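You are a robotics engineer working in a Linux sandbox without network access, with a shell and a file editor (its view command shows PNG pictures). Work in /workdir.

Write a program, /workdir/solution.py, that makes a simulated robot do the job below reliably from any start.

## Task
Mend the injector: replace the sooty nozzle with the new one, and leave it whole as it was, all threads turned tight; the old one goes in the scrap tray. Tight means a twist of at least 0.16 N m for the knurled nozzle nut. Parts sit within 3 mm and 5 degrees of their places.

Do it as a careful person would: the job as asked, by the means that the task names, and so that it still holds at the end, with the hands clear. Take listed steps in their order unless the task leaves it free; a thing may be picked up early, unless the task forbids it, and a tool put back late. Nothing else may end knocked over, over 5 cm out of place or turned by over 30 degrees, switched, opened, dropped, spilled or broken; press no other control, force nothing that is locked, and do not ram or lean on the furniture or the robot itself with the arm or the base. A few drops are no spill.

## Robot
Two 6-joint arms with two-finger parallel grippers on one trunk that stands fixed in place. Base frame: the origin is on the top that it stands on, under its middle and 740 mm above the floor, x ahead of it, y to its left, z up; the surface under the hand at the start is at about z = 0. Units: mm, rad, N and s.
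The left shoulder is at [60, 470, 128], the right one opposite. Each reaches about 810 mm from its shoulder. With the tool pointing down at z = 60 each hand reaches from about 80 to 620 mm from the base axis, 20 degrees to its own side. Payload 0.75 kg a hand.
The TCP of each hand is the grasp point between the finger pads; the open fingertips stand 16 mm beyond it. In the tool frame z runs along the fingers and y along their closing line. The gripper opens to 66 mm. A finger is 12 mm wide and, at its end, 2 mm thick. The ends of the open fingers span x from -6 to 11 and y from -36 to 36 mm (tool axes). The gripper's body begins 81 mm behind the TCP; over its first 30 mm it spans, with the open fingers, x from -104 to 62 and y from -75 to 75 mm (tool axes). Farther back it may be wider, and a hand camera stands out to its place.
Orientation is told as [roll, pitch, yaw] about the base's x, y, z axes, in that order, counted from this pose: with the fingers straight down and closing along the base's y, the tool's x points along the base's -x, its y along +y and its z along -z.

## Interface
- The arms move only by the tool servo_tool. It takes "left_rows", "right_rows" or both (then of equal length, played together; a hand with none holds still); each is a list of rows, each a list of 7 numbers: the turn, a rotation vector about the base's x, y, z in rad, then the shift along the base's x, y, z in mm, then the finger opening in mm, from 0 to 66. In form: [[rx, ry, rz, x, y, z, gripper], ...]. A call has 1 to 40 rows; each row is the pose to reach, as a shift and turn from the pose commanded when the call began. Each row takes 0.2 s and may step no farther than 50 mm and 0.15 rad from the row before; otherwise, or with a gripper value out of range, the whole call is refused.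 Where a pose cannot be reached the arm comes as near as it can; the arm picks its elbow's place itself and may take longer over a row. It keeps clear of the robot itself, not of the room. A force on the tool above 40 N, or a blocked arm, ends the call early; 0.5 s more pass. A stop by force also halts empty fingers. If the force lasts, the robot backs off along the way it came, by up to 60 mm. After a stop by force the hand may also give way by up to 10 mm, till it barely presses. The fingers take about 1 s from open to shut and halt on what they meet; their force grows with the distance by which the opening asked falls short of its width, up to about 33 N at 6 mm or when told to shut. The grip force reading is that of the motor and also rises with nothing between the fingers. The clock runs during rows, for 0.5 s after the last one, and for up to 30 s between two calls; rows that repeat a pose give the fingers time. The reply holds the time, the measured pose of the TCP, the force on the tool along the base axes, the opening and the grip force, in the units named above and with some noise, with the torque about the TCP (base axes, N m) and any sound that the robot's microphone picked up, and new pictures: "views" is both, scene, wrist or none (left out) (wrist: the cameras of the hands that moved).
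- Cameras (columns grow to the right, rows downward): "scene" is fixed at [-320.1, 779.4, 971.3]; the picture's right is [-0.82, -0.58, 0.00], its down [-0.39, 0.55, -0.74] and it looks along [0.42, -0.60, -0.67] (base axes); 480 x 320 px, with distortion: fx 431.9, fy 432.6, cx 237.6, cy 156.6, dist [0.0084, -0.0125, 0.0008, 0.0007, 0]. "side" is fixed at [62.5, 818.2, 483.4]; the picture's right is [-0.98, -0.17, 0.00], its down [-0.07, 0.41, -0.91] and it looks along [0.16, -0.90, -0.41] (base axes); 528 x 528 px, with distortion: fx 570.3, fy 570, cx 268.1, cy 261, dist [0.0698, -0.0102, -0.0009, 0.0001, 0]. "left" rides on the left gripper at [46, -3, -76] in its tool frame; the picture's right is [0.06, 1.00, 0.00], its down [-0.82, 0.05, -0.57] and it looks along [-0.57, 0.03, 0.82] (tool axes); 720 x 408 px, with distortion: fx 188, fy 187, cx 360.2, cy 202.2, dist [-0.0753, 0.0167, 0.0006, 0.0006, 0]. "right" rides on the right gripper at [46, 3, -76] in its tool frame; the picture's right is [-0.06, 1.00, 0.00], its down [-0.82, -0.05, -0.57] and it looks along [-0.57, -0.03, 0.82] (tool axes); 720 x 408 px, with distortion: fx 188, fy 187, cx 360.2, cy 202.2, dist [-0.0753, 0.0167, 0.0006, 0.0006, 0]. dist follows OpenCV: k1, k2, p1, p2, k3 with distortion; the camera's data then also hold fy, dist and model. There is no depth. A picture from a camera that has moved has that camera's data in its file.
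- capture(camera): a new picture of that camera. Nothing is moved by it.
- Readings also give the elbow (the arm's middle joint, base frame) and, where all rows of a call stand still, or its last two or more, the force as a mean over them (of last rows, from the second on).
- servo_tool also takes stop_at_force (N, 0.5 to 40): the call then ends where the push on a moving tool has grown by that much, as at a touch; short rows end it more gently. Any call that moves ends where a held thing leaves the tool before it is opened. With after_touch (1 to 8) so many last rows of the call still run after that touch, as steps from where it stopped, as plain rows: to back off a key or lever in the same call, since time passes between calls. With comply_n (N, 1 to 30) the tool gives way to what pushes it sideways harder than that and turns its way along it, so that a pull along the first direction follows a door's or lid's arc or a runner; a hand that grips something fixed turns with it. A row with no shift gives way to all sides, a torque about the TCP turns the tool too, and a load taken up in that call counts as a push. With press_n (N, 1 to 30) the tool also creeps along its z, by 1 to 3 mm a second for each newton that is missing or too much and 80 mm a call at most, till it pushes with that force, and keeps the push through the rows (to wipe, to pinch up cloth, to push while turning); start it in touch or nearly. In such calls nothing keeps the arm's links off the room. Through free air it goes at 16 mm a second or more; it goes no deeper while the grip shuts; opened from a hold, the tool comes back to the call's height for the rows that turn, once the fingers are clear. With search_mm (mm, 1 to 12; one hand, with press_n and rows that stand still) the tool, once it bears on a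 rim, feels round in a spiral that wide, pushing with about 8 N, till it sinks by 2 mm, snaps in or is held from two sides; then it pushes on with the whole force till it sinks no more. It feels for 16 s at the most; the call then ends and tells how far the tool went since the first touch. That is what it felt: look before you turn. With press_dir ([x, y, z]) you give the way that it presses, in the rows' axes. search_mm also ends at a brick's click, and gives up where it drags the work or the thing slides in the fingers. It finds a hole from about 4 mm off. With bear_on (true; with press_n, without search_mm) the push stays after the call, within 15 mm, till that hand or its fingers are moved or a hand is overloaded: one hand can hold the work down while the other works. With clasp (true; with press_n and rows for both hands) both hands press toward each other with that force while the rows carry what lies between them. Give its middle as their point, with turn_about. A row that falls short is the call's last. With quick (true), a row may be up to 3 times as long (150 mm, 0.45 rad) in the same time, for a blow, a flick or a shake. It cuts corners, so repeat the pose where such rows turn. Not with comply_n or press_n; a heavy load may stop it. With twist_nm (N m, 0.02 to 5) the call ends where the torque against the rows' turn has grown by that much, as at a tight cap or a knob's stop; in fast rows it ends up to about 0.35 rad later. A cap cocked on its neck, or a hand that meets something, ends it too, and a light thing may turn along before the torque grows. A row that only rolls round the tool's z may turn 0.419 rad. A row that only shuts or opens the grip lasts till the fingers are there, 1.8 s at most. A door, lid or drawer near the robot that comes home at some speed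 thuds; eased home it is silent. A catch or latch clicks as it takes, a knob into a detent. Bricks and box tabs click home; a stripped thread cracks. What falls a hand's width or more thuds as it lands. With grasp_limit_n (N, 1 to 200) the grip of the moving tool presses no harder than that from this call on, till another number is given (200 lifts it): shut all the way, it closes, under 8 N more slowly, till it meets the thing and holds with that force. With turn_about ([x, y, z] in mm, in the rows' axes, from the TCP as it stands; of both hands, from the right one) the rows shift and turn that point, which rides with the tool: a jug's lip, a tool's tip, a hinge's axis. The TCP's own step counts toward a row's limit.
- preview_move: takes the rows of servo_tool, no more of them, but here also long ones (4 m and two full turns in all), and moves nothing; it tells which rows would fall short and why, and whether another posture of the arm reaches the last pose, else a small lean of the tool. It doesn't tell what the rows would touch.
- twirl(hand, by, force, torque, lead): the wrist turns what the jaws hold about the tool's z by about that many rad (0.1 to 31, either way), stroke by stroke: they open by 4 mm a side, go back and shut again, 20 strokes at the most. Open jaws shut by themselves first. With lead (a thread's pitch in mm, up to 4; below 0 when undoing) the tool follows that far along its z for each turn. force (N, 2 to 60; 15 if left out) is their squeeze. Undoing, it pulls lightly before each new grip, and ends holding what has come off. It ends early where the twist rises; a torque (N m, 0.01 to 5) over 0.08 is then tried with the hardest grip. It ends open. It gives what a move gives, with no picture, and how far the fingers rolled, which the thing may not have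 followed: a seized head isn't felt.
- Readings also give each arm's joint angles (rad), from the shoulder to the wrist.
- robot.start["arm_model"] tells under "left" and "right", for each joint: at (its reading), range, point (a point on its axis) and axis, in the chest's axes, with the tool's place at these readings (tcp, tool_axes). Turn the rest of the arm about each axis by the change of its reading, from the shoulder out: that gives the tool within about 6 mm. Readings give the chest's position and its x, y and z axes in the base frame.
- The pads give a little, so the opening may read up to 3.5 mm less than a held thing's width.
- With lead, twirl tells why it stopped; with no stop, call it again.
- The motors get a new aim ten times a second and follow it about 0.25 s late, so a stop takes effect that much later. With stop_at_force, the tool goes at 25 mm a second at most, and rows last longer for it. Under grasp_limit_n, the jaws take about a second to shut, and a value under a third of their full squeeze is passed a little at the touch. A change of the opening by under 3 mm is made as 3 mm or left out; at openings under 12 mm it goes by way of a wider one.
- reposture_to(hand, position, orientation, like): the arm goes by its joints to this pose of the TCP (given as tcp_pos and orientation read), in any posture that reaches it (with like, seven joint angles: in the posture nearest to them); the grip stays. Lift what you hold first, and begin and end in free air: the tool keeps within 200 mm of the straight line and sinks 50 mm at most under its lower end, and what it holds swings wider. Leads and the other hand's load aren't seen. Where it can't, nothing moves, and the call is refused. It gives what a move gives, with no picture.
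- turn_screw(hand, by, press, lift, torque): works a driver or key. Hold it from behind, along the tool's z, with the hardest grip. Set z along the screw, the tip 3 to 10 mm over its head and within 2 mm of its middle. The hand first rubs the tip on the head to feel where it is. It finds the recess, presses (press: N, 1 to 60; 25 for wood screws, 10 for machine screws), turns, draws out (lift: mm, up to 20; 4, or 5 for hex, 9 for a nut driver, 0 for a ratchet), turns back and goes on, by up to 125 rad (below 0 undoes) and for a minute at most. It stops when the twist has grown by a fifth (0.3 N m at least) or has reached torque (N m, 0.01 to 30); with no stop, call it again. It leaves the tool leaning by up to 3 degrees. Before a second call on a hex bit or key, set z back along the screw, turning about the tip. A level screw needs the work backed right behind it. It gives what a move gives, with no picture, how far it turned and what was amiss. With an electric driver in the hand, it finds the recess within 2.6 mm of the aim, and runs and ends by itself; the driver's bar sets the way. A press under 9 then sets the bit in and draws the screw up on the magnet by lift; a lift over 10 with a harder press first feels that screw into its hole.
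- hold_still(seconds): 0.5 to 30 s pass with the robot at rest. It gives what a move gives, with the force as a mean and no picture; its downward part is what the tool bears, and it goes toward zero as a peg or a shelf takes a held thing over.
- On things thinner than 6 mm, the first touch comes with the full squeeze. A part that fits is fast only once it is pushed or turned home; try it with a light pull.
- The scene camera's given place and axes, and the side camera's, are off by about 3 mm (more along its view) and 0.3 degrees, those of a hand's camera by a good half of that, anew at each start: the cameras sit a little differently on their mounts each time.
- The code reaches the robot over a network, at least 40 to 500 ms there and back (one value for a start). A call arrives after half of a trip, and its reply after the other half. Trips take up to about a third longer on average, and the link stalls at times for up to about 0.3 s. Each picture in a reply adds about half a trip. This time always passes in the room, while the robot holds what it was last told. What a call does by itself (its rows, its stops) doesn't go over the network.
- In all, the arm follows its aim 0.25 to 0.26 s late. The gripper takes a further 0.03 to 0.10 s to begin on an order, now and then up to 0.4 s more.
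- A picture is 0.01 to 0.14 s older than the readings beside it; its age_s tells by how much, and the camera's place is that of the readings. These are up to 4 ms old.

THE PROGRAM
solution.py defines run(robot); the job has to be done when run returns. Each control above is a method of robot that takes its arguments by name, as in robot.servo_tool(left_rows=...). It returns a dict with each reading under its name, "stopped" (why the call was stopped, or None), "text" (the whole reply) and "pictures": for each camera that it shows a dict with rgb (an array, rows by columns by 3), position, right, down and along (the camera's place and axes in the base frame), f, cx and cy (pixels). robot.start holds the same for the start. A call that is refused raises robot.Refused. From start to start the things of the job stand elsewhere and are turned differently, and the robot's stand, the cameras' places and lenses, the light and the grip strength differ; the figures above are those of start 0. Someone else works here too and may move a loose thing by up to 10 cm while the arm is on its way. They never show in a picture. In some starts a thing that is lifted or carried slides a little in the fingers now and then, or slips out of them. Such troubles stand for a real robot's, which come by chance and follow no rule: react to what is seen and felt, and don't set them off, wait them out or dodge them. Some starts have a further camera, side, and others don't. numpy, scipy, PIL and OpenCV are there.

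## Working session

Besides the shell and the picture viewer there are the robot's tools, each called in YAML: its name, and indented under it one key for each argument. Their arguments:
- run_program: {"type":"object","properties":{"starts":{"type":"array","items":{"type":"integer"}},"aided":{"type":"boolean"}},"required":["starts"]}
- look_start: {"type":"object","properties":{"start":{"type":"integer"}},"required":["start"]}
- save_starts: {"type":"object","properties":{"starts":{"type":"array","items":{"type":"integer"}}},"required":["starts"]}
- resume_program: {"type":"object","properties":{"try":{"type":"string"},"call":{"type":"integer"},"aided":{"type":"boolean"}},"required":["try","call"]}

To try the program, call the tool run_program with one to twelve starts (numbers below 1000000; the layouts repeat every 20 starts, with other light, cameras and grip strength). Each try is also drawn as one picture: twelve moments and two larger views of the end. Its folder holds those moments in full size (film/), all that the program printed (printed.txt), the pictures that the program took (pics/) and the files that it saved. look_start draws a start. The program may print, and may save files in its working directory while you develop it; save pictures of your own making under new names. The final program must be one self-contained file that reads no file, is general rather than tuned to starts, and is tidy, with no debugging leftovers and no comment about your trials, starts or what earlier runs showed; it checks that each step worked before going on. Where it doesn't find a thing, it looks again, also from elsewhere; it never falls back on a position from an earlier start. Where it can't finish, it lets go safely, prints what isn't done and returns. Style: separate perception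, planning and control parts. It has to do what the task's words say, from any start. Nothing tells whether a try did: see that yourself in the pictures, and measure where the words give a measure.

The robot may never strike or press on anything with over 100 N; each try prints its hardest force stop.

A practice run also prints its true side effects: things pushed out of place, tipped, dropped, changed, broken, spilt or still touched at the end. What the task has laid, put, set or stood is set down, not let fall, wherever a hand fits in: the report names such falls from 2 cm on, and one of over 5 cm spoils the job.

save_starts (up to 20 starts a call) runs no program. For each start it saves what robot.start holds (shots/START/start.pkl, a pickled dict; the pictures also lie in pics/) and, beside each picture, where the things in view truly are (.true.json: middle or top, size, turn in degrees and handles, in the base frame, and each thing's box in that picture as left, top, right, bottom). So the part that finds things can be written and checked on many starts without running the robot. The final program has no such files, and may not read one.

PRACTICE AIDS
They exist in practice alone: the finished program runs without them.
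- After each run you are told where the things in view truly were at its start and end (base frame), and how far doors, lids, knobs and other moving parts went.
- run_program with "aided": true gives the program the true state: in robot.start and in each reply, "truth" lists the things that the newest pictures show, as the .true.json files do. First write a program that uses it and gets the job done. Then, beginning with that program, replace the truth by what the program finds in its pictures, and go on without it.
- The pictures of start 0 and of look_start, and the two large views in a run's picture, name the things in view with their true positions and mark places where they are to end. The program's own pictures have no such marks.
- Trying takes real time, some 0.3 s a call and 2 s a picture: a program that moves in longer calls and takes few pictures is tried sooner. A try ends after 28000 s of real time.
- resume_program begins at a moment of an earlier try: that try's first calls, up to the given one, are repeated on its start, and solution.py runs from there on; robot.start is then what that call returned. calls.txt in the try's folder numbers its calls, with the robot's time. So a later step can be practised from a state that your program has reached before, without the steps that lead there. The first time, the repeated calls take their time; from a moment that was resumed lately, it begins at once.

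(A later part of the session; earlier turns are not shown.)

View /workdir/v/a.png

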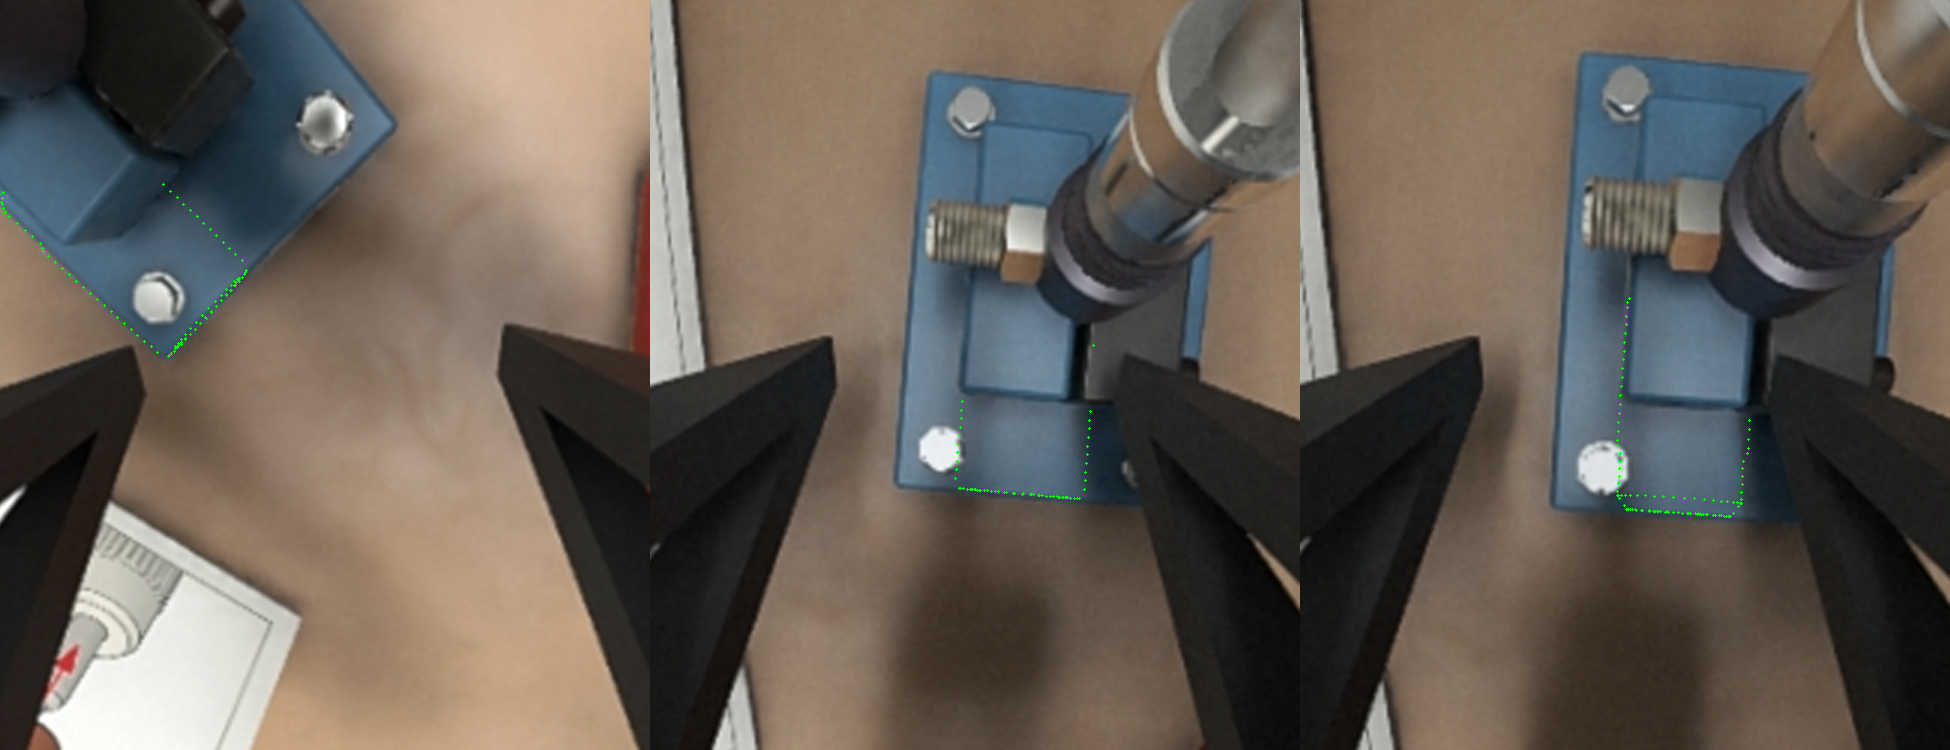

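```bash
cd /workdir; ls; wc -l src/*.py; diff -r src dev/bak/src_033 && echo same; cat src/30_things.py src/40_survey.py
```

```text
__pycache__
dev
mk.sh
pics
runs
shots
show.py
solution.py
src
start0
v
   106 src/00_head.py
   215 src/10_shapes.py
   184 src/20_view.py
   188 src/30_things.py
   218 src/40_survey.py
    75 src/50_chain.py
   309 src/60_plan.py
   389 src/70_arm.py
   204 src/75_crew.py
   325 src/80_job.py
  2213 total
same


# --------------------------------------------------------------------------
# Perception: models of the things
# --------------------------------------------------------------------------

VISE_SIZE = (83.0, 115.0)
PLATE_HEIGHT = 9.85
TRAY_SIZE = (130.0, 100.0)

# The vise's frame lies on the table under the injector, with x toward the fixed jaw.
VISE = Model(
    Box((-41.5, -57.5, 0), (41.5, 57.5, PLATE_HEIGHT), BLUE),
    Box((0.5, -29.7, 9.85), (24, 29.7, 41.6), weight=0),
    Box((-23.5, -29.7, 11.9), (1.2, 29.7, 41.6), DARK, 0.5),
    *(Lathe([(9.85, 6.27), (11.15, 6.27), (15.0, 5.0)], BRIGHT, spacing=3.5, centre=(x, y))
      for x in (-28.95, 28.95) for y in (-46, 46)),
    Box((10, -7, 48), (36, 7, 62), weight=0),
    Box((-29, -26, 24), (-21, -14, 36), weight=0),
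    Box((-29, 14, 24), (-21, 26, 36), weight=0),
    Lathe([(41.6, 12.8), (68.6, 12.8), (70, 10.7)], DARK, 0.3),
    Lathe([(71, 10.2), (82, 10.2)], weight=0))
STACK = Model(
    Lathe([(73.5, 14.22), (107, 14.22), (119, 13), (121, 11)], ANY, 0.3),
    Lathe([(120.9, 10.44), (132.5, 10.44), (133, 9.94)], COPPER, 1.5),
    Lathe([(133, 4.86), (142.6, 4.86), (147.6, 0.73)], DARK, 1.5, 1.5))
TRAY_FLOOR = 4.0
TRAY_HULL = Model(Box((-65, -50, 0), (65, 50, 25), RED, rounding=2.0))
TRAY = Model(Box((-65, -50, 0), (65, 50, TRAY_FLOOR - 1), weight=0),
             *(Box((x, -50, 0), (x + 5, 50, 25), weight=0) for x in (-65, 60)),
             *(Box((-65, y, 0), (65, y + 5, 25), weight=0) for y in (-50, 45)))
TRUNK_RADIUS, ARM_BASE_RADIUS = 50.0, 110.0
THREAD_PITCH, THREAD_TURNS = 1.5, 4
THREAD_LENGTH = THREAD_PITCH * THREAD_TURNS
NUT_HOME = 73.0  # the height of the tight nut's foot
PAD_Z = 10.0  # where along the tool's z the pads take hold


def is_wood(colours):
    red, green, blue = np.moveaxis(colours + 0.01, -1, 0)
    return (red > 1.3 * blue) & (red > 1.12 * green) & (red < 1.62 * green) & (red > 0.2) & (blue < 0.8)


def is_blue(colours):
    return colours[..., 2] > 1.15 * colours[..., 0] + 0.02


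def is_copper(colours):
    red, green, blue = np.moveaxis(colours + 0.01, -1, 0)
    return (red > 1.55 * green) & (green > 1.1 * blue)


def is_red(colours):
    red, green, blue = np.moveaxis(colours + 0.01, -1, 0)
    return (red > 1.65 * green) & (blue > 0.8 * green) & (red > 0.15)


def is_soot(colours):
    return (colours.mean(-1) < 0.32) & ~is_red(colours) & ~is_copper(colours)


def is_steel(colours):
    return (colours.mean(-1) > 0.38) & ~is_red(colours) & ~is_copper(colours)


class Grip:
    """A way to hold a part: at this height along its axis, where it has this width, from this opening.

    That point lies at pad_x along the tool's x. The fingers close across the
    part, or from end to end if it lies too close to something for that.
    """

    def __init__(self, height, width, opening, pad_x, cost=0.0, endwise=False):
        self.height, self.width, self.opening, self.pad_x = height, width, opening, pad_x
        self.cost, self.endwise = cost, endwise

    def directions(self):
        """The directions that the part's axis can have in the tool frame, the most natural first."""
        if self.endwise:
            return np.array([[0, 1.0, 0], [0, -1.0, 0]])
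        angles = np.radians(sorted(range(-180, 180, 10), key=abs))
        return -np.c_[np.sin(angles), 0 * angles, np.cos(angles)]

    def tool_pose(self, pose, axes):
        """The tool's pose, with these axes, that holds a part at this pose."""
        return Pose(axes, pose.apply(UP * self.height) - axes @ [self.pad_x, 0, PAD_Z])

    def squared(self, axis):
        """The direction in the tool frame into which shut fingers draw the part's axis."""
        return unit(axis * ([0, 1, 0] if self.endwise else [1, 0, 1]))


class Part:
    """A round part of the injector. Its frame lies in the middle of its foot.

    Its foot is at the seat's height when it has been put on the injector. On
    its way there it is lined up at each of the stations; at the first it is
    clear of all below it. Once it is seated, the clear share of its outline
    must show. It is reversible if it can stand on either end.
    """

    def __init__(self, name, model, colour, clear_share, size, seat, stations, grip, reversible=False):
        self.name, self.model, self.colour, self.clear_share = name, model, colour, clear_share
        self.radius, self.height = size
        self.seat, self.stations, self.reversible = seat, stations, reversible
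        height, width, pad_x = grip
        self.grips = (Grip(height, width, width + 24, pad_x), Grip(height, width, width + 12, pad_x, 12),
                      Grip(self.height / 2, self.height, self.height + 12, 2.5, 24, endwise=True))
        self.headroom = self.height - height + 22  # how far open fingers must rise from it to be clear
        self.pose = None  # None while it is not known
        self.last_place = None

    def forget(self):
        self.pose, self.last_place = None, self.pose.p

    def middle(self, pose):
        return pose.apply(UP * self.height / 2)

    def rims(self):
        """Points round both ends of the cylinder that encloses the part."""
        angles = midpoints(10) * 2 * np.pi
        rim = np.c_[np.cos(angles), np.sin(angles), 0 * angles] * self.radius
        return np.r_[rim, rim + UP * self.height]

    def resting(self, point, tip=0.0, heading=0.0):
        """The pose with its middle over a point of the floor that it touches, tipped toward the heading."""
        axes = turn(UP * heading) @ turn([0, tip, 0])
        rise = self.radius * np.sin(tip) + self.height / 2 * abs(np.cos(tip))
        return Pose(axes, point + UP * rise - axes[:, 2] * self.height / 2)

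    def ways_round(self, pose):
        """The pose, and the same one end for end if the part could be mistaken for that."""
        return [pose] + [pose @ Pose(turn([np.pi, 0, 0]), UP * self.height)] * self.reversible

    def lying(self, point, count, slant=0.0):
        return [self.resting(point, np.pi / 2 - slant, heading) for heading in midpoints(count) * 2 * np.pi]

    def doubt(self, pose, shift, heading):
        """The covariance of a resting pose that is known to within this shift and heading."""
        propped = abs(np.sin(2 * angle_between(pose.axis, UP))) > 0.1
        tilt, rise = (0.12, 4.0) if propped else (0.006, 1.2)
        return spread([tilt, tilt, heading], [shift, shift, rise], pose.axis * self.height / 2)


def make_parts():
    spacer = Model(Lathe([(0, 9.4), (9.8, 9.4)], ANY, 1.0, 2.0, creases=(0, 1)),
                   Lathe([(9.8, 2.3), (16.2, 2.3), (16.8, 1.5)], ANY, 0.5, 1.2, creases=(0,)))
    sooty = Model(Lathe([(0, 9.25), (21.6, 9.25), (21.61, 4.6), (48.8, 4.6), (53.5, 0.5)], DARK, 1.0, 1.5))
    shiny = Model(Lathe([(0, 9.4), (21.6, 9.4)], ANY, 0.4, 1.5),
                  Lathe([(21.61, 4.6), (49.7, 4.6), (53.7, 0.5)], ANY, 0.7, 1.5, creases=(1,)),
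                  Ring(21.5, 9.2), Ring(12.5, 9.25, 0.6))
    nut = Model(Lathe([(-0.001, 11.0), (0, 13.5), (1.2, 14.4), (34, 14.4), (35, 13.5), (45.1, 13.5), (48, 11.44),
                       (48.001, 5.45)], ANY, 1.0, 2.0, creases=(0, 5, 6, 7)))
    sleeve = Model(Lathe([(0, 10.44), (11.5, 10.44), (12, 9.94), (12.001, 5.6)], ANY, 1.0, 1.5, creases=(2, 3)))
    return (Part("spacer", spacer, is_steel, 0.56, (9.5, 17), 84, (100, 93), (7, 19, 2.5)),
            Part("sooty nozzle", sooty, is_soot, 0.5, (9.5, 54), 94, (126, 114, 105), (34, 9, 2.0)),
            Part("new nozzle", shiny, is_steel, 0.4, (9.5, 54), 94, (126, 114, 105), (34, 9, 2.0)),
            Part("nut", nut, is_steel, 0.49, (14.5, 48), NUT_HOME + THREAD_LENGTH, (157, 126, 108), (23, 29, 0.0),
                 reversible=True),
            Part("sleeve", sleeve, is_copper, 0.5, (10.5, 12), 121, (158, 150), (7.5, 21, 2.5)))


# A finger's contour in the tool frame, with y counted outward from its pad.
FINGER = np.array([(16.73, 23.91, -32.58), (7.82, 0.08, 16.75), (-2.36, -0.06, 16.12), (-26.06, 6.5, -48.04)])
FINGER_SHADOW = np.array([(18.5, 110, -36), (18.5, 20, -34), *FINGER[1:3], (-33, 4, -68), (-20, 110, -75)])


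def at_opening(corners, gap, side):
    return (corners + [0, gap / 2, 0]) * [1, side, 1]


def fingers(gap):
    return Model(*(Wire(at_opening(FINGER, gap, side), [(1, 0, 0), (0, -side, 0), (0, -side, 0)], DARK)
                   for side in (-1, 1)))


def mask_fingers(view, tool, gap):
    """Mark the part of a hand camera's picture that the gripper fills."""
    height, width = view.free.shape
    for side in (-1, 1):
        corners = at_opening(FINGER_SHADOW, gap, side)
        border = np.concatenate([np.linspace(a, b, 12) for a, b in zip(corners[:4], corners[1:5])])
        pixels = view.project(tool.apply(border))
        edge = width * (side > 0)
        polygon = np.r_[pixels, [(pixels[-1, 0], height), (edge, height), (edge, pixels[0, 1])]]
        cv2.fillPoly(view.free, [polygon.round().astype(np.int32)], 0)
    view.free[int(0.92 * height):] = 0
    view.free = cv2.erode(view.free, np.ones((5, 5), np.uint8))


# --------------------------------------------------------------------------
# Perception: finding things on the table
# --------------------------------------------------------------------------

CELL = 4.0
GRID = np.stack(np.meshgrid(np.arange(-120, 680, CELL), np.arange(-560, 560, CELL), indexing="ij"), -1)
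SEARCH_CENTRE, SEARCH_SPAN = np.array([240.0, 0.0]), np.array([300.0, 420.0])


def cells(points):
    """The grid's row and column under each point."""
    index = np.round((np.asarray(points)[..., :2] - GRID[0, 0]) / CELL).astype(int)
    return tuple(np.moveaxis(np.clip(index, 0, np.array(GRID.shape[:2]) - 1), -1, 0))


def top_down(view, height):
    """The picture laid on the grid at this height, and the cells that it sees."""
    points = np.dstack([GRID, np.full(GRID.shape[:2], height)])
    seen = view.sees(points.reshape(-1, 3)).reshape(GRID.shape[:2])
    return sample(cv2.GaussianBlur(view.image, (0, 0), 0.8), view.project(points)), seen


def match_rectangle(inside, outside, size):
    """The best match of a rectangle with maps of what speaks for its inside and its surroundings.

    Returns its pose and the score, which is 1 for a perfect match.
    """
    best_score, best_pose = -np.inf, None
    span = np.arange(-26, 27) * CELL
    offsets = np.stack([*np.meshgrid(span, span, indexing="ij"), np.zeros((len(span),) * 2)], -1)
    for yaw in np.arange(0, np.pi, np.pi / 36):
        beyond = (np.abs(offsets @ turn(UP * yaw))[..., :2] - np.array(size) / 2).max(-1)
        core = np.clip(0.5 - beyond / CELL, 0, 1)
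        border = (beyond < 16) * (1 - core)
        scores = (cv2.filter2D(np.float32(inside), -1, core / core.sum(), borderType=cv2.BORDER_CONSTANT)
                  + cv2.filter2D(np.float32(outside), -1, border / border.sum(), borderType=cv2.BORDER_CONSTANT)) / 2
        cell = np.unravel_index(scores.argmax(), scores.shape)
        if scores[cell] > best_score:
            best_score, best_pose = scores[cell], Pose(turn(UP * yaw), (*GRID[cell], 0))
    return best_pose, best_score


def fit_vise(view, guess, doubt, tries):
    """The better fit of the vise with the injector, one way round or the other."""
    return max((search(view, VISE + STACK, guess.nudged(np.r_[UP * yaw, 0, 0, 0]), doubt, tries) for yaw in (0, np.pi)),
               key=lambda fit: fit.merit)


def find_vise(view):
    """The fit of the vise to a blue plate with wood round it, or None."""
    colours, seen = top_down(view, 10)
    blue, wood = is_blue(colours) & seen, is_wood(colours) & seen
    guess, score = match_rectangle(2.0 * blue - wood, wood - 0.5 * (seen & ~wood), VISE_SIZE)
    if score < 0.4:
        return None
    fit = fit_vise(view, guess, spread([0.04, 0.04, 0.08], [6, 6, 5]), 2)
    return fit if fit.support > 0.35 and fit.count > 60 else None


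def fit_tray(view, guess, shift):
    fit = search(view, TRAY_HULL, guess, spread([0.004, 0.004, 0.012 * shift], [shift, shift, 1.0]))
    return fit if fit.support > 0.45 and fit.count > 20 else None


def find_tray(view):
    """The fit of the tray to a red patch, or None."""
    colours, seen = top_down(view, 21)
    red = is_red(colours) & seen
    wood = is_wood(colours) & seen & ~red
    guess, score = match_rectangle(red - 0.7 * wood, 0.5 * wood - red, TRAY_SIZE)
    return fit_tray(view, guess, 8) if score > 0.3 else None


def chart_table(views):
    """The cells that show bare wood, and those that something large covers."""
    votes = np.zeros(GRID.shape[:2])
    for view in views:
        colours, seen = top_down(view, 0)
        votes += seen * np.where(is_wood(colours), 1, -0.8)
    covered = cv2.morphologyEx(np.uint8(votes < 0), cv2.MORPH_OPEN, disc(12))
    covered = cv2.morphologyEx(cv2.dilate(covered, disc(20)) & (votes < 0), cv2.MORPH_CLOSE, disc(36)) > 0
    return (votes > 0) & ~covered, covered


def disc(radius):
    size = 2 * int(round(radius / CELL)) + 1
    return cv2.getStructuringElement(cv2.MORPH_ELLIPSE, (size, size))


def bare_pixels(view, covered):
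    """The pixels in which nothing that is known stands before the table or the tray's floor."""
    height, width = view.free.shape
    pixels = np.stack(np.meshgrid(np.arange(1, width, 3), np.arange(1, height, 3)), -1)
    floor = view.on_level(pixels, TRAY_FLOOR)
    bare = view.sees(floor) & ~covered[cells(floor)] & (np.abs(floor[:, :2] - SEARCH_CENTRE) < SEARCH_SPAN).all(1)
    bare = cv2.resize(np.uint8(bare).reshape(pixels.shape[:2]), (width, height), interpolation=cv2.INTER_NEAREST)
    return cv2.erode(bare, np.ones((7, 7), np.uint8)) > 0


def find_spots(view, covered):
    """The middles of the small patches that stand out from the table, clearest first."""
    bare = bare_pixels(view, covered)
    if bare.sum() < 500:
        return []
    smooth = np.sqrt(cv2.GaussianBlur(view.image, (0, 0), 0.8))
    share = cv2.GaussianBlur(np.float32(bare), (0, 0), 12)[..., None] + 1e-6
    filled = np.where(bare[..., None], smooth, cv2.GaussianBlur(smooth * bare[..., None], (0, 0), 12) / share)
    ground = cv2.medianBlur(np.uint8(np.clip(filled * 200, 0, 255)), 61).astype(np.float32) / 200
    tint = np.log((smooth + 0.05) / (ground + 0.05))
    relief = np.abs(cv2.Laplacian(cv2.GaussianBlur(smooth.mean(-1), (0, 0), 1.0), -1)) / (ground.mean(-1) + 0.05)
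    strength = 2 * np.abs(tint[..., 2] - tint[..., 0]) + 0.3 * np.abs(tint.mean(-1)) + 4 * relief
    level = np.median(strength[bare])
    strength = cv2.GaussianBlur(strength * bare, (0, 0), 1.2)
    marked = cv2.morphologyEx(np.uint8(strength > 0.06 + 1.6 * level), cv2.MORPH_CLOSE, np.ones((5, 5), np.uint8))
    count, labels = cv2.connectedComponents(marked)
    spots = []
    for label in range(1, count):
        rows, columns = np.nonzero(labels == label)
        if len(rows) >= 20 and cv2.distanceTransform(np.uint8(labels == label), cv2.DIST_L2, 3).max() > 2:
            spots.append((float(strength[rows, columns].sum()), np.array([columns.mean(), rows.mean()])))
    return [middle for _, middle in sorted(spots, key=lambda spot: -spot[0])]


def appearance(view, part, pose):
    """Whether most of the part shows at this pose in its own colour, and the share of strange things round it."""
    eye, rims = view.pose.p, view.project(pose.apply(part.rims()))
    pixels = np.stack(np.meshgrid(*np.linspace(rims.min(0) - 8, rims.max(0) + 8, 60).T), -1)
    colours = sample(view.image, pixels).reshape(-1, 3)
    rays = view.rays(pixels) * (np.linalg.norm(part.middle(pose) - eye) - part.radius)
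    inside, near = (part.model.hides(pose.local(eye), pose.local(eye + 3 * rays), margin) for margin in (-0.5, 2))
    seen = view.sees(eye + rays)
    own, around = seen & inside, seen & ~near
    if own.sum() <= 0.55 * inside.sum() or not around.any():
        return False, 1.0
    shade = np.clip(np.median(colours[around, 0]) / TABLE_COLOUR[0], 0.45, 1.1)
    foreign = view.sees(view.on_level(pixels, 0)) & ~is_wood(colours) & ~is_red(colours)
    red = is_red(colours[own] / shade) & (colours[own, 0] > 0.25 * shade)
    return part.colour(colours[own] / shade).mean() > 0.17 and red.mean() < 0.3, foreign[around].mean()


def credit(fit):
    """How much speaks for the fit of a resting part. One that stands has less freedom to fit by chance."""
    return (fit.support + 0.1 * (abs(fit.pose.axis[2]) > 0.9)) * min(fit.count / 25, 1)


def fit_resting(view, part, point, shift, tries, slants=(0,)):
    """The best fit of the part at about this point of the floor: standing, on its head, or lying at these slants."""
    guesses = part.ways_round(part.resting(point))
    guesses += [guess for slant in slants for guess in part.lying(point, 8, slant)]
    sight = point + UP * part.radius - view.pose.p
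    fits = []
    for guess in guesses:
        guess = guess.shifted(sight * [1, 1, 0] * (part.middle(guess)[2] - point[2] - part.radius) / sight[2])
        lengthwise = np.r_[0, 0, 0, guess.axis * [1, 1, 0] * part.height / 5]
        doubt = part.doubt(guess, shift, 0.25) + np.outer(lengthwise, lengthwise)
        fits.append(search(view, part.model, guess, doubt, tries))
    return max(fits, key=credit)


def sight_part(views, part, covered, floor):
    """The places at which the part's middle may be, judging by the spots in the views, the most likely first."""
    sightings = []
    for index, view in enumerate(views):
        for middle in find_spots(view, covered)[:7]:
            level = floor(view.on_level(middle, part.radius)[0])
            fit = fit_resting(view, part, view.on_level(middle, level + part.radius)[0] - UP * part.radius, 5, 1)
            right, foreign = appearance(view, part, fit.pose)
            weight = credit(fit) - 0.25 - 0.5 * foreign
            if right and weight > 0:
                sightings.append((weight, index, part.middle(fit.pose)))
    places = []
    for weight, index, point in sorted(sightings, key=lambda sighting: -sighting[0]):
        near = [votes for first, votes in places if np.linalg.norm(first - point) < 18]
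        near[0].setdefault(index, weight) if near else places.append((point, {index: weight}))
    return [point for point, _ in sorted(places, key=lambda place: -sum(place[1].values()))]


def settled(part, pose):
    """The pose with the part's axis exactly upright or level, if it is nearly so."""
    axis = unit(pose.axis * ([0, 0, 1] if abs(pose.axis[2]) > 0.7 else [1, 1, 0]))
    axis = axis if angle_between(axis, pose.axis) < 0.25 else pose.axis
    return Pose(turn_between(UP, axis), part.middle(pose) - axis * part.height / 2)


def confirm(view, part, pose, shift, least=0.4):
    """The pose in which a close view shows the part within about this shift of the given pose, or None."""
    fits = [search(view, part.model, way, part.doubt(way, shift, 0.03 * shift)) for way in part.ways_round(pose)]
    fit = max(fits, key=lambda fit: fit.support + 0.02 * (fit is fits[0]))
    return settled(part, fit.pose) if fit.support > least else None


def confirm_seated(view, part, seats):
    """The pose in which a close view shows the part on the injector at one of these seats, or None."""
    fit = max((search(view, part.model, seat, part.doubt(seat, 0.8, 0.03)) for seat in seats), key=lambda f: f.merit)
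    centred = np.linalg.norm((part.middle(fit.pose) - seats[0].p)[:2]) < 2.1
    return settled(part, fit.pose) if centred and fit.support > part.clear_share else None


def identify(view, part, point, slants):
    """The pose in which a close view shows the part at about this point of the floor, or None."""
    pose = confirm(view, part, settled(part, fit_resting(view, part, point, 6, 2, slants).pose), 2, 0.43)
    right, foreign = (False, 1.0) if pose is None else appearance(view, part, pose)
    return pose if right and foreign < 0.3 else None


def fit_held(view, part, grip, gripped, tool):
    """The fit of a part that was gripped at this pose and may since have slid and tipped between the pads, or None."""
    closing, along = tool.R[:, 1], -tool.axis if grip.endwise else gripped.axis
    across, fits = np.cross(closing, along), []
    for slide in np.arange(0, part.height - grip.height + 2, 6):
        tipping = np.r_[closing, np.cross(gripped.axis, closing) * (grip.height + slide)]
        modes = np.array([0.035 * tipping, np.r_[0, 0, 0, 3 * along], np.r_[0, 0, 0, (0.8 + abs(across[2])) * across]])
        fit = search(view, part.model, gripped.shifted(-slide * along), modes.T @ modes + spread(0.008, 0.3), 2)
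        fits.append((fit.support - 0.004 * slide, fit))
    score, fit = max(fits, key=lambda option: option[0])
    return fit if score > 0.35 else None
```

```bash
cd /workdir; cat src/75_crew.py src/80_job.py
```

```text
# --------------------------------------------------------------------------
# Control: looking round
# --------------------------------------------------------------------------

VIEW_LEANS = np.radians([0, -18, 18, 34])
VIEW_POINTS = np.array([(230.0, 0.0), (220.0, 170.0), (220.0, -170.0)])
PARKING = np.array([250.0, 400.0, 320.0])


class Crew:
    """The two arms and the cameras. One arm works at a time while the other waits aside."""

    def __init__(self, robot):
        self.robot = robot
        self.arms = [Arm(robot, hand) for hand in ("left", "right")]
        self.bench = Bench([arm.chain.shoulder for arm in self.arms])
        self.parked = []
        self.room_cameras = {name: None for name in ("scene", "side") if name in robot.start["pictures"]}

    def nearest(self, point):
        return min(self.arms, key=lambda arm: np.linalg.norm(point[:2] - arm.chain.shoulder[:2]))

    def park(self, arm):
        if arm not in self.parked:
            arm.travel(Pose(TOOL_DOWN, arm.chain.on_own_side(PARKING)), self.bench.room())
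            self.parked.append(arm)

    def clear_for(self, arm):
        self.park(*(other for other in self.arms if other is not arm))
        self.parked = [other for other in self.parked if other is not arm]

    def call(self, arm):
        """Make this arm the working one, and have it learn where it truly is."""
        self.clear_for(arm)
        if not arm.trued:
            self.overview(arm, self.bench.vise.p)
            arm.trued = True

    def vise_model(self, view):
        """The model to true a view on; the view is told what else stands in the way."""
        bench = self.bench
        view.blockers = [] if bench.whole else bench.blockers(but=VISE)
        return VISE + STACK if bench.whole else VISE

    def look(self, arm):
        """A view from the hand, with the hand trued on the vise and its load found in the fingers."""
        bench, view = self.bench, arm.look()
        if arm.load is not None:
            arm.load.pose = arm.load_pose
        elif arm.gap > OPEN - 3:
            arm.true_mount(view)
        arm.true_on(view, self.vise_model(view), bench.vise)
        if arm.load is not None:
            view.blockers = bench.blockers(but=arm.load.model)
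            arm.true_hold(view)
        view.blockers = bench.blockers()
        return view

    def room_view(self, name, pictures=None):
        """A view from a camera in the room, which is trued on the vise when that first shows."""
        view = View((pictures or self.robot.capture(camera=name)["pictures"])[name], self.room_cameras[name])
        if self.room_cameras[name] is None and self.bench.vise is not None:
            fit = search(view, self.vise_model(view), self.bench.vise, spread([0.005, 0.005, 0.015], 8))
            if fit.support > 0.6:
                self.room_cameras[name] = view.pose = self.bench.vise @ fit.pose.inverse() @ view.pose
        view.blockers = self.bench.blockers()
        return view

    def room_views(self, pictures=None):
        return [self.room_view(name, pictures) for name in self.room_cameras]

    def overview(self, arm, point):
        """Views of all round the point from high above."""
        views = []
        for lean in VIEW_LEANS:
            arm.travel(plan_view(arm.chain, point, lean), self.bench.room(), OPEN)
            views.append(self.look(arm))
        return views

    def rounds(self, arm, point):
        """Sets of views for a search: with this arm round the point first, then from elsewhere."""
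        for arm, centre in [(arm, point)] + [(self.nearest(centre), centre) for centre in VIEW_POINTS]:
            self.call(arm)
            yield self.overview(arm, centre) + self.room_views()

    def vise_sightings(self):
        """Fits of the vise to the first pictures, best first, and then to new ones from elsewhere."""
        pictures = self.robot.start["pictures"]
        views = self.room_views(pictures) + [arm.view_of(pictures[arm.hand]) for arm in self.arms]
        yield from sorted(filter(None, map(find_vise, views)), key=lambda fit: -fit.merit)
        for centre in VIEW_POINTS:
            arm = self.nearest(centre)
            self.clear_for(arm)
            arm.travel(plan_view(arm.chain, centre - [50, 0], 0).shifted(UP * 10), self.bench.room())
            yield from filter(None, map(find_vise, [arm.look(), *self.room_views()]))

    def find_vise(self):
        """Find the vise, and fix its place from close by with the hand that is to work at it."""
        for sighting in self.vise_sightings():
            arm = self.nearest(sighting.pose.p)
            self.clear_for(arm)
            arm.travel(plan_view(arm.chain, sighting.pose.p - [20, 0, 0], 0), self.bench.room())
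            view = arm.look()
            arm.true_mount(view)
            doubt = arm.truing.doubt(arm.angles, sighting.pose.p) + spread([0.01, 0.01, 0.03], [8, 8, 1])
            fit = fit_vise(view, stood(sighting.pose), doubt, 4)
            if fit.support > 0.6 and fit.count > 100:
                self.bench.vise = arm.truing.level(arm.angles, fit.pose)
                self.arms.sort(key=lambda other: other is not arm)
                return
        raise Trouble("the injector was not found")

    def survey(self):
        """Find the injector, the tray, the free room and the new nozzle."""
        bench = self.bench
        self.find_vise()
        bench.assume_whole()
        arm = self.arms[0]
        above = [self.room_view("scene", self.robot.start["pictures"])] + self.overview(arm, bench.vise.p)
        arm.trued = True
        around = self.room_views()
        self.find_tray(itertools.chain([above + around], self.rounds(arm, bench.vise.p)))
        for view in above + around:
            view.blockers = bench.blockers()
        bench.bare, bench.covered = chart_table(above + around[:1])
        self.find(bench.new, itertools.chain([above[1:] + around], self.rounds(arm, bench.vise.p)))

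    def find_tray(self, rounds):
        for views in rounds:
            for view in views:
                view.blockers = self.bench.blockers(but=TRAY)
            fits = list(filter(None, map(find_tray, views)))
            if fits:
                self.bench.tray = stood(max(fits, key=lambda fit: fit.merit).pose)
                return
        raise Trouble("the scrap tray was not found")

    def follow_tray(self, arm):
        """Bring the tray's pose up to date with the hand that is over it. False if it had to be sought."""
        bench, view = self.bench, self.look(arm)
        view.blockers = bench.blockers(but=TRAY)
        fit = fit_tray(view, bench.tray, 4)
        if fit is None:
            self.find_tray(self.rounds(arm, bench.tray.p))
        else:
            bench.tray = stood(fit.pose)
        return fit is not None

    def hover(self, part, pose):
        """A close view of the place of this pose, or None if no hand gets there."""
        plan = plan_hover(self.arms, self.bench, part, pose)
        if plan is None:
            return None
        arm, target = plan
        self.call(arm)
        arm.travel(target, self.bench.room(), OPEN)
        return self.look(arm)

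    def find(self, part, rounds):
        """Search the table for the part, and make sure of it from close by."""
        bench, tried = self.bench, []
        for views in rounds:
            for point in sight_part(views, part, bench.covered, bench.floor)[:3]:
                point[2] = bench.floor(point)
                if sum(np.linalg.norm(point - other) < 15 for other in tried) < 2:
                    tried.append(point)
                    view = self.hover(part, part.resting(point))
                    part.pose = view and identify(view, part, point, bench.slants(point))
                    if part.pose is not None:
                        return
        raise Trouble(f"the {part.name} was not found")

    def spot(self, view, part, shift=1.5):
        """Find the part close to where it is thought to be."""
        bench, expected = self.bench, part.pose
        view.blockers = bench.blockers(but=part.model)
        if bench.on_injector(expected):
            pose = confirm_seated(view, part, bench.seats(part))
        else:
            pose = confirm(view, part, expected, shift)
        if pose is None:
            part.forget()
            raise Mishap(f"the {part.name} is not in its place")
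        part.pose = pose
        if pose.axis @ expected.axis < 0:
            raise Mishap(f"the {part.name} is the other way round")

    def visit(self, part):
        view = self.hover(part, part.pose)
        if view is not None:
            self.spot(view, part)

    def recover(self, part):
        """Find a lost part: back on the injector if it was lost there, or else on the table."""
        bench = self.bench
        place = bench.vise.p if part.last_place is None else part.last_place
        if bench.over_injector(place):
            view = self.hover(part, bench.seat(part))
            part.pose = view and confirm_seated(view, part, bench.seats(part))
        if part.pose is None:
            working = min(self.arms, key=lambda arm: arm in self.parked)
            self.find(part, self.rounds(working, place))


# --------------------------------------------------------------------------
# Control: carrying parts
# --------------------------------------------------------------------------

TRIES = 5
TABLE_STATIONS = (34, 9)


class Carrier:
    """Takes parts up and sets them down, with a look at each stage."""

    def __init__(self, crew):
        self.crew, self.bench = crew, crew.bench

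    def carry(self, part, plan):
        if plan is None:
            raise Trouble(f"no hand can carry the {part.name}")
        self.pick(plan.arm, part, plan.grip, plan.axes)
        self.place(plan.arm, plan.goal)

    def put_aside(self, part):
        self.carry(part, plan_aside(self.crew.arms[0], self.bench, part))

    def put_on(self, part):
        self.carry(part, plan_step(self.crew.arms, self.bench, part, [self.bench.seat(part)]))

    def put_in_tray(self, part):
        floor = self.bench.tray.apply(UP * TRAY_FLOOR)
        goals = [part.resting(floor)] + ([] if part.pose.axis[2] > 0.7 else part.lying(floor, 8))
        self.carry(part, plan_step(self.crew.arms, self.bench, part, goals))

    def empty_hands(self):
        for arm in self.crew.arms:
            if arm.load is not None:
                self.set_down(arm)
            elif arm.opening == 0:
                arm.set_opening(arm.gap + 24)

    def set_down(self, arm):
        """Stand or lay the load on the table wherever that can be done."""
        part = arm.load
        if self.bench.on_injector(arm.load_pose):
            self.lift(arm)
        for rest in rest_sites(self.bench, part):
            for goal in (rest.pose, *part.lying(rest.pose.p, 8)):
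                if Site(self.bench, part, goal).axes_with_load(arm) is not None:
                    return self.place(arm, goal)
        raise Trouble(f"there is no room for the {part.name}")

    def pick(self, arm, part, grip, axes):
        bench, crew = self.bench, self.crew

        def grasp(rise=0.0):
            direction = part.pose.axis @ axes
            square = axes @ turn_between(grip.squared(direction), direction)
            return grip.tool_pose(part.pose, square).shifted(UP * rise)

        crew.call(arm)
        arm.travel(grasp(bench.clearing(part, part.pose)), bench.room(), grip.opening)
        crew.spot(crew.look(arm), part, 4)
        arm.move(grasp(10), 50)
        crew.spot(crew.look(arm), part)
        short = arm.slide(grasp(), (0, 0, PAD_Z), 6, 3)
        if short > 4:
            grip.cost += 30
            raise Mishap(f"something is in the way of the fingers at the {part.name}")
        arm.settle(grasp(short if short > 1 else 0))
        crew.spot(crew.look(arm), part, 1.0)
        bench.whole = False
        arm.grasp(part, grip)
        self.lift(arm)
        crew.look(arm)

    def lift(self, arm):
        part, pose = arm.load, arm.load_pose
        clear = arm.pose.shifted(UP * self.bench.clearing(part, pose))
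        if not self.bench.on_injector(pose):
            arm.move(clear, 50)
        elif arm.slide(clear, arm.hold.p, 9) > 4:
            self.crew.look(arm)
            self.release(arm)
            raise Mishap(f"the {part.name} does not come off")

    def release(self, arm):
        part = arm.load
        part.pose = settled(part, arm.load_pose)
        arm.let_go(arm.grip.opening)
        arm.move(arm.pose.shifted(UP * max(part.headroom, 34)), 50)

    def bring(self, arm, goal, rise):
        """Carry the load to this height over the goal. Returns the tool's axes there."""
        part = arm.load
        axes = Site(self.bench, part, goal).axes_with_load(arm)
        if axes is None:
            raise Mishap(f"the {part.name} cannot be brought to its place")
        arm.travel(arm.placing(goal.shifted(UP * rise), axes), self.bench.room(but=part))
        return axes

    def bring_over_tray(self, arm, goal, rise):
        """Carry the load over the tray, wherever that stands by now. Returns the tool's axes and the goal."""
        for _ in range(TRIES):
            axes, before = self.bring(arm, goal, rise), self.bench.tray.p
            still_there = self.crew.follow_tray(arm)
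            goal = goal.shifted(self.bench.tray.p - before)
            if still_there:
                return axes, goal
        raise Mishap("the scrap tray does not show from close by")

    def place(self, arm, goal):
        bench, crew, part = self.bench, self.crew, arm.load
        fine = bench.on_injector(goal)
        rises = [height - goal.p[2] for height in part.stations] if fine else TABLE_STATIONS
        if bench.in_tray(goal.p):
            axes, goal = self.bring_over_tray(arm, goal, rises[0] + 10)
        else:
            axes = self.bring(arm, goal, rises[0])
        for _ in range(TRIES):
            for rise in rises:
                arm.move(arm.placing(goal.shifted(UP * rise), axes), 30)
                crew.look(arm)
                arm.settle(arm.placing(goal.shifted(UP * rise), axes), arm.hold.p, 0.7 if fine else 2.0)
            arm.slide(arm.placing(goal.shifted(UP * -3), axes), arm.hold.p, 6, 4.5)
            crew.look(arm)
            if part.middle(arm.load_pose)[2] < part.middle(goal)[2] + (2.5 if fine else 5):
                self.release(arm)
                part.pose = part.pose.shifted(UP * (goal.p[2] - part.pose.p[2]))
                return crew.spot(crew.look(arm), part)
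            rises = rises[-1:]
        if not fine:
            bench.bare[cells(goal.p)] = False
        raise Mishap(f"the {part.name} does not go into its place")


# --------------------------------------------------------------------------
# Control: turning the nut
# --------------------------------------------------------------------------

STROKE = 5.4
LEAD = THREAD_PITCH / (2 * np.pi)
FREE_TURNS = THREAD_TURNS - 0.25
# Twists in N m, beyond the wrist's own friction. The lower mark has to be reached in two grips.
TIGHT, TIGHT_ENOUGH, BEARING = 0.22, 0.18, 0.06


class Turner:
    """Turns the nut stroke by stroke, with the wrist's axis along the injector's."""

    def __init__(self, crew):
        self.crew, self.bench = crew, crew.bench
        self.nut, self.grip = crew.bench.nut, crew.bench.nut.grips[0]

    def over_nut(self, yaw):
        return self.grip.tool_pose(self.nut.pose, tool_axes(yaw))

    def reach(self):
        """Set the open fingers round the nut. Returns the arm."""
        bench, arm = self.bench, self.crew.arms[0]
        self.crew.call(arm)
        target = self.over_nut(arm.chain.bearing(bench.vise.p))
        arm.travel(Pose(target.R, [*target.p[:2], 175]), bench.room(), self.grip.opening)
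        self.crew.look(arm)
        arm.move(target, 50)
        return arm

    def take(self, arm, way):
        """Wind the wrist back against the way of the turn and take the nut."""
        arm.roll(-way * STROKE / 2 - arm.angles[5], learn=True)
        self.crew.look(arm)
        arm.settle(self.over_nut(yaw_of(arm.pose)))
        arm.grasp(self.nut, self.grip)

    def let_go(self, arm, way):
        """Open the fingers, and reckon how far the stroke has moved the nut."""
        height = self.nut.pose.p[2] + (arm.angles[5] + way * STROKE / 2) * LEAD
        self.nut.pose = self.bench.vise.shifted(UP * np.clip(height, NUT_HOME, self.nut.seat))
        arm.let_go(self.grip.width + 13)

    def undo(self):
        """Turn the nut off its thread."""
        arm = self.reach()
        angle = (self.nut.seat - self.nut.pose.p[2]) / LEAD + np.pi / 2
        for _ in range(max(1, int(np.ceil(angle / STROKE)))):
            self.take(arm, 1)
            arm.roll(STROKE, STROKE * LEAD)
            self.let_go(arm, 1)

    def tighten(self):
        """Turn the nut tight. False if it has jammed short of its seat."""
        arm, best = self.reach(), 0.0
        friction = np.median([0.07, *(self.run_down(arm) if self.nut.pose.p[2] > self.nut.seat - 1 else [])])
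        for _ in range(2 * THREAD_TURNS):
            self.take(arm, -1)
            twist = self.wring(arm, max(friction, 0.06))
            self.let_go(arm, -1)
            if twist >= TIGHT or min(twist, best) >= TIGHT_ENOUGH:
                arm.move(arm.pose.shifted(UP * 45), 50)
                self.crew.spot(self.crew.look(arm), self.nut)
                return self.nut.pose.p[2] < NUT_HOME + 2
            best = max(best, twist)
        raise Mishap("the nut does not get tight")

    def run_down(self, arm):
        """Turn the nut briskly to just short of its seat. Returns the twists that the free wrist needed."""
        count = int(np.ceil(2 * np.pi * FREE_TURNS / STROKE))
        angle, twists = 2 * np.pi * FREE_TURNS / count, []
        for stroke in range(count):
            self.take(arm, -1)
            if stroke == 0:
                arm.slide(arm.pose.shifted(UP * -2), arm.hold.p, 2)
            arm.roll(-0.15)
            free = arm.roll(0.15 - angle, -angle * LEAD, 0.3, twist_nm=0.12)
            twists += [arm.mean_twist()] if free else []
            self.let_go(arm, -1)
            if not free:
                break
        return twists

    def wring(self, arm, friction):
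        """Turn in small steps till the twist is at the mark or a new grip is needed. Returns the twist."""
        start, twist, strained = arm.pose.p, 0.0, 0
        while (twist < TIGHT and strained < 16 and arm.angles[5] > -STROKE / 2
               and np.linalg.norm((arm.pose.p - start)[:2]) < 2.5):
            twist = arm.wring(-0.04 if twist > BEARING else -0.15) - friction
            if twist > BEARING:
                twist, strained = arm.mean_twist() - friction, strained + 1
        return twist


# --------------------------------------------------------------------------
# Control: the job
# --------------------------------------------------------------------------

MOST_STEPS, MOST_MISHAPS = 80, 14

Step = namedtuple("Step", "name done action")


class Job:
    """The repair. What has to be done next follows from where the parts were last seen."""

    def __init__(self, robot):
        self.crew = Crew(robot)
        self.bench = self.crew.bench
        self.carrier, self.turner = Carrier(self.crew), Turner(self.crew)
        self.setbacks = (Mishap, robot.Refused, np.linalg.LinAlgError)
        self.checked, self.tight = True, False

    def steps_left(self):
        bench, crew, carrier = self.bench, self.crew, self.carrier
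        surveyed, on = bench.bare.any(), bench.stack()
        opened = surveyed and bench.sooty not in on
        scrapped = opened and bench.sooty.pose is not None and bench.in_tray(bench.sooty.middle(bench.sooty.pose))

        def take_off(part, action):
            return Step(f"take the {part.name} off", opened or surveyed and part not in on, action)

        def put_on(part):
            return Step(f"put the {part.name} on", opened and part in on, partial(carrier.put_on, part))

        steps = [Step("empty the hands", all(arm.opening > 0 for arm in crew.arms), carrier.empty_hands),
                 Step("find the injector and the scrap tray", surveyed, crew.survey),
                 *(Step(f"find the {part.name}", part.pose is not None or not surveyed, partial(crew.recover, part))
                   for part in sorted(bench.parts, key=lambda part: -part.radius)),
                 Step("look the injector over", self.checked, self.check_injector),
                 take_off(bench.sleeve, partial(carrier.put_aside, bench.sleeve)),
                 take_off(bench.nut, self.take_nut_off),
                 Step("put the sooty nozzle in the scrap tray", scrapped, self.scrap_nozzle),
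                 put_on(bench.spacer), put_on(bench.new), put_on(bench.nut),
                 Step("turn the nut tight", self.tight, self.tighten_nut),
                 put_on(bench.sleeve)]
        return [step for step in steps if not step.done]

    def work(self):
        mishaps = 0
        for _ in range(MOST_STEPS):
            steps = self.steps_left()
            if not steps:
                return
            try:
                steps[0].action()
            except self.setbacks as mishap:
                print(f"While trying to {steps[0].name}: {mishap}.")
                self.checked, mishaps = False, mishaps + 1
                if mishaps > MOST_MISHAPS:
                    break
        raise Trouble("too much has gone wrong")

    def check_injector(self):
        for part in self.bench.stack()[-1:]:
            self.crew.visit(part)
        self.checked = True

    def take_nut_off(self):
        self.turner.undo()
        self.carrier.put_aside(self.bench.nut)

    def scrap_nozzle(self):
        self.carrier.put_in_tray(self.bench.sooty)
        self.checked = False

    def tighten_nut(self):
        self.tight = self.turner.tighten()
        if not self.tight:
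            self.take_nut_off()

    def withdraw(self):
        """Set down what is still held and take both hands clear."""
        for action in (self.carrier.empty_hands, *(partial(self.crew.park, arm) for arm in self.crew.arms)):
            try:
                action()
            except (Trouble, *self.setbacks) as trouble:
                print(f"While taking the hands clear: {trouble}.")


def run(robot):
    job = Job(robot)
    try:
        job.work()
        print("The injector is mended, and the sooty nozzle is in the scrap tray.")
    except Trouble as trouble:
        print(f"Stopped, as {trouble}. Not done: " + "; ".join(step.name for step in job.steps_left()) + ".")
    finally:
        job.withdraw()
```

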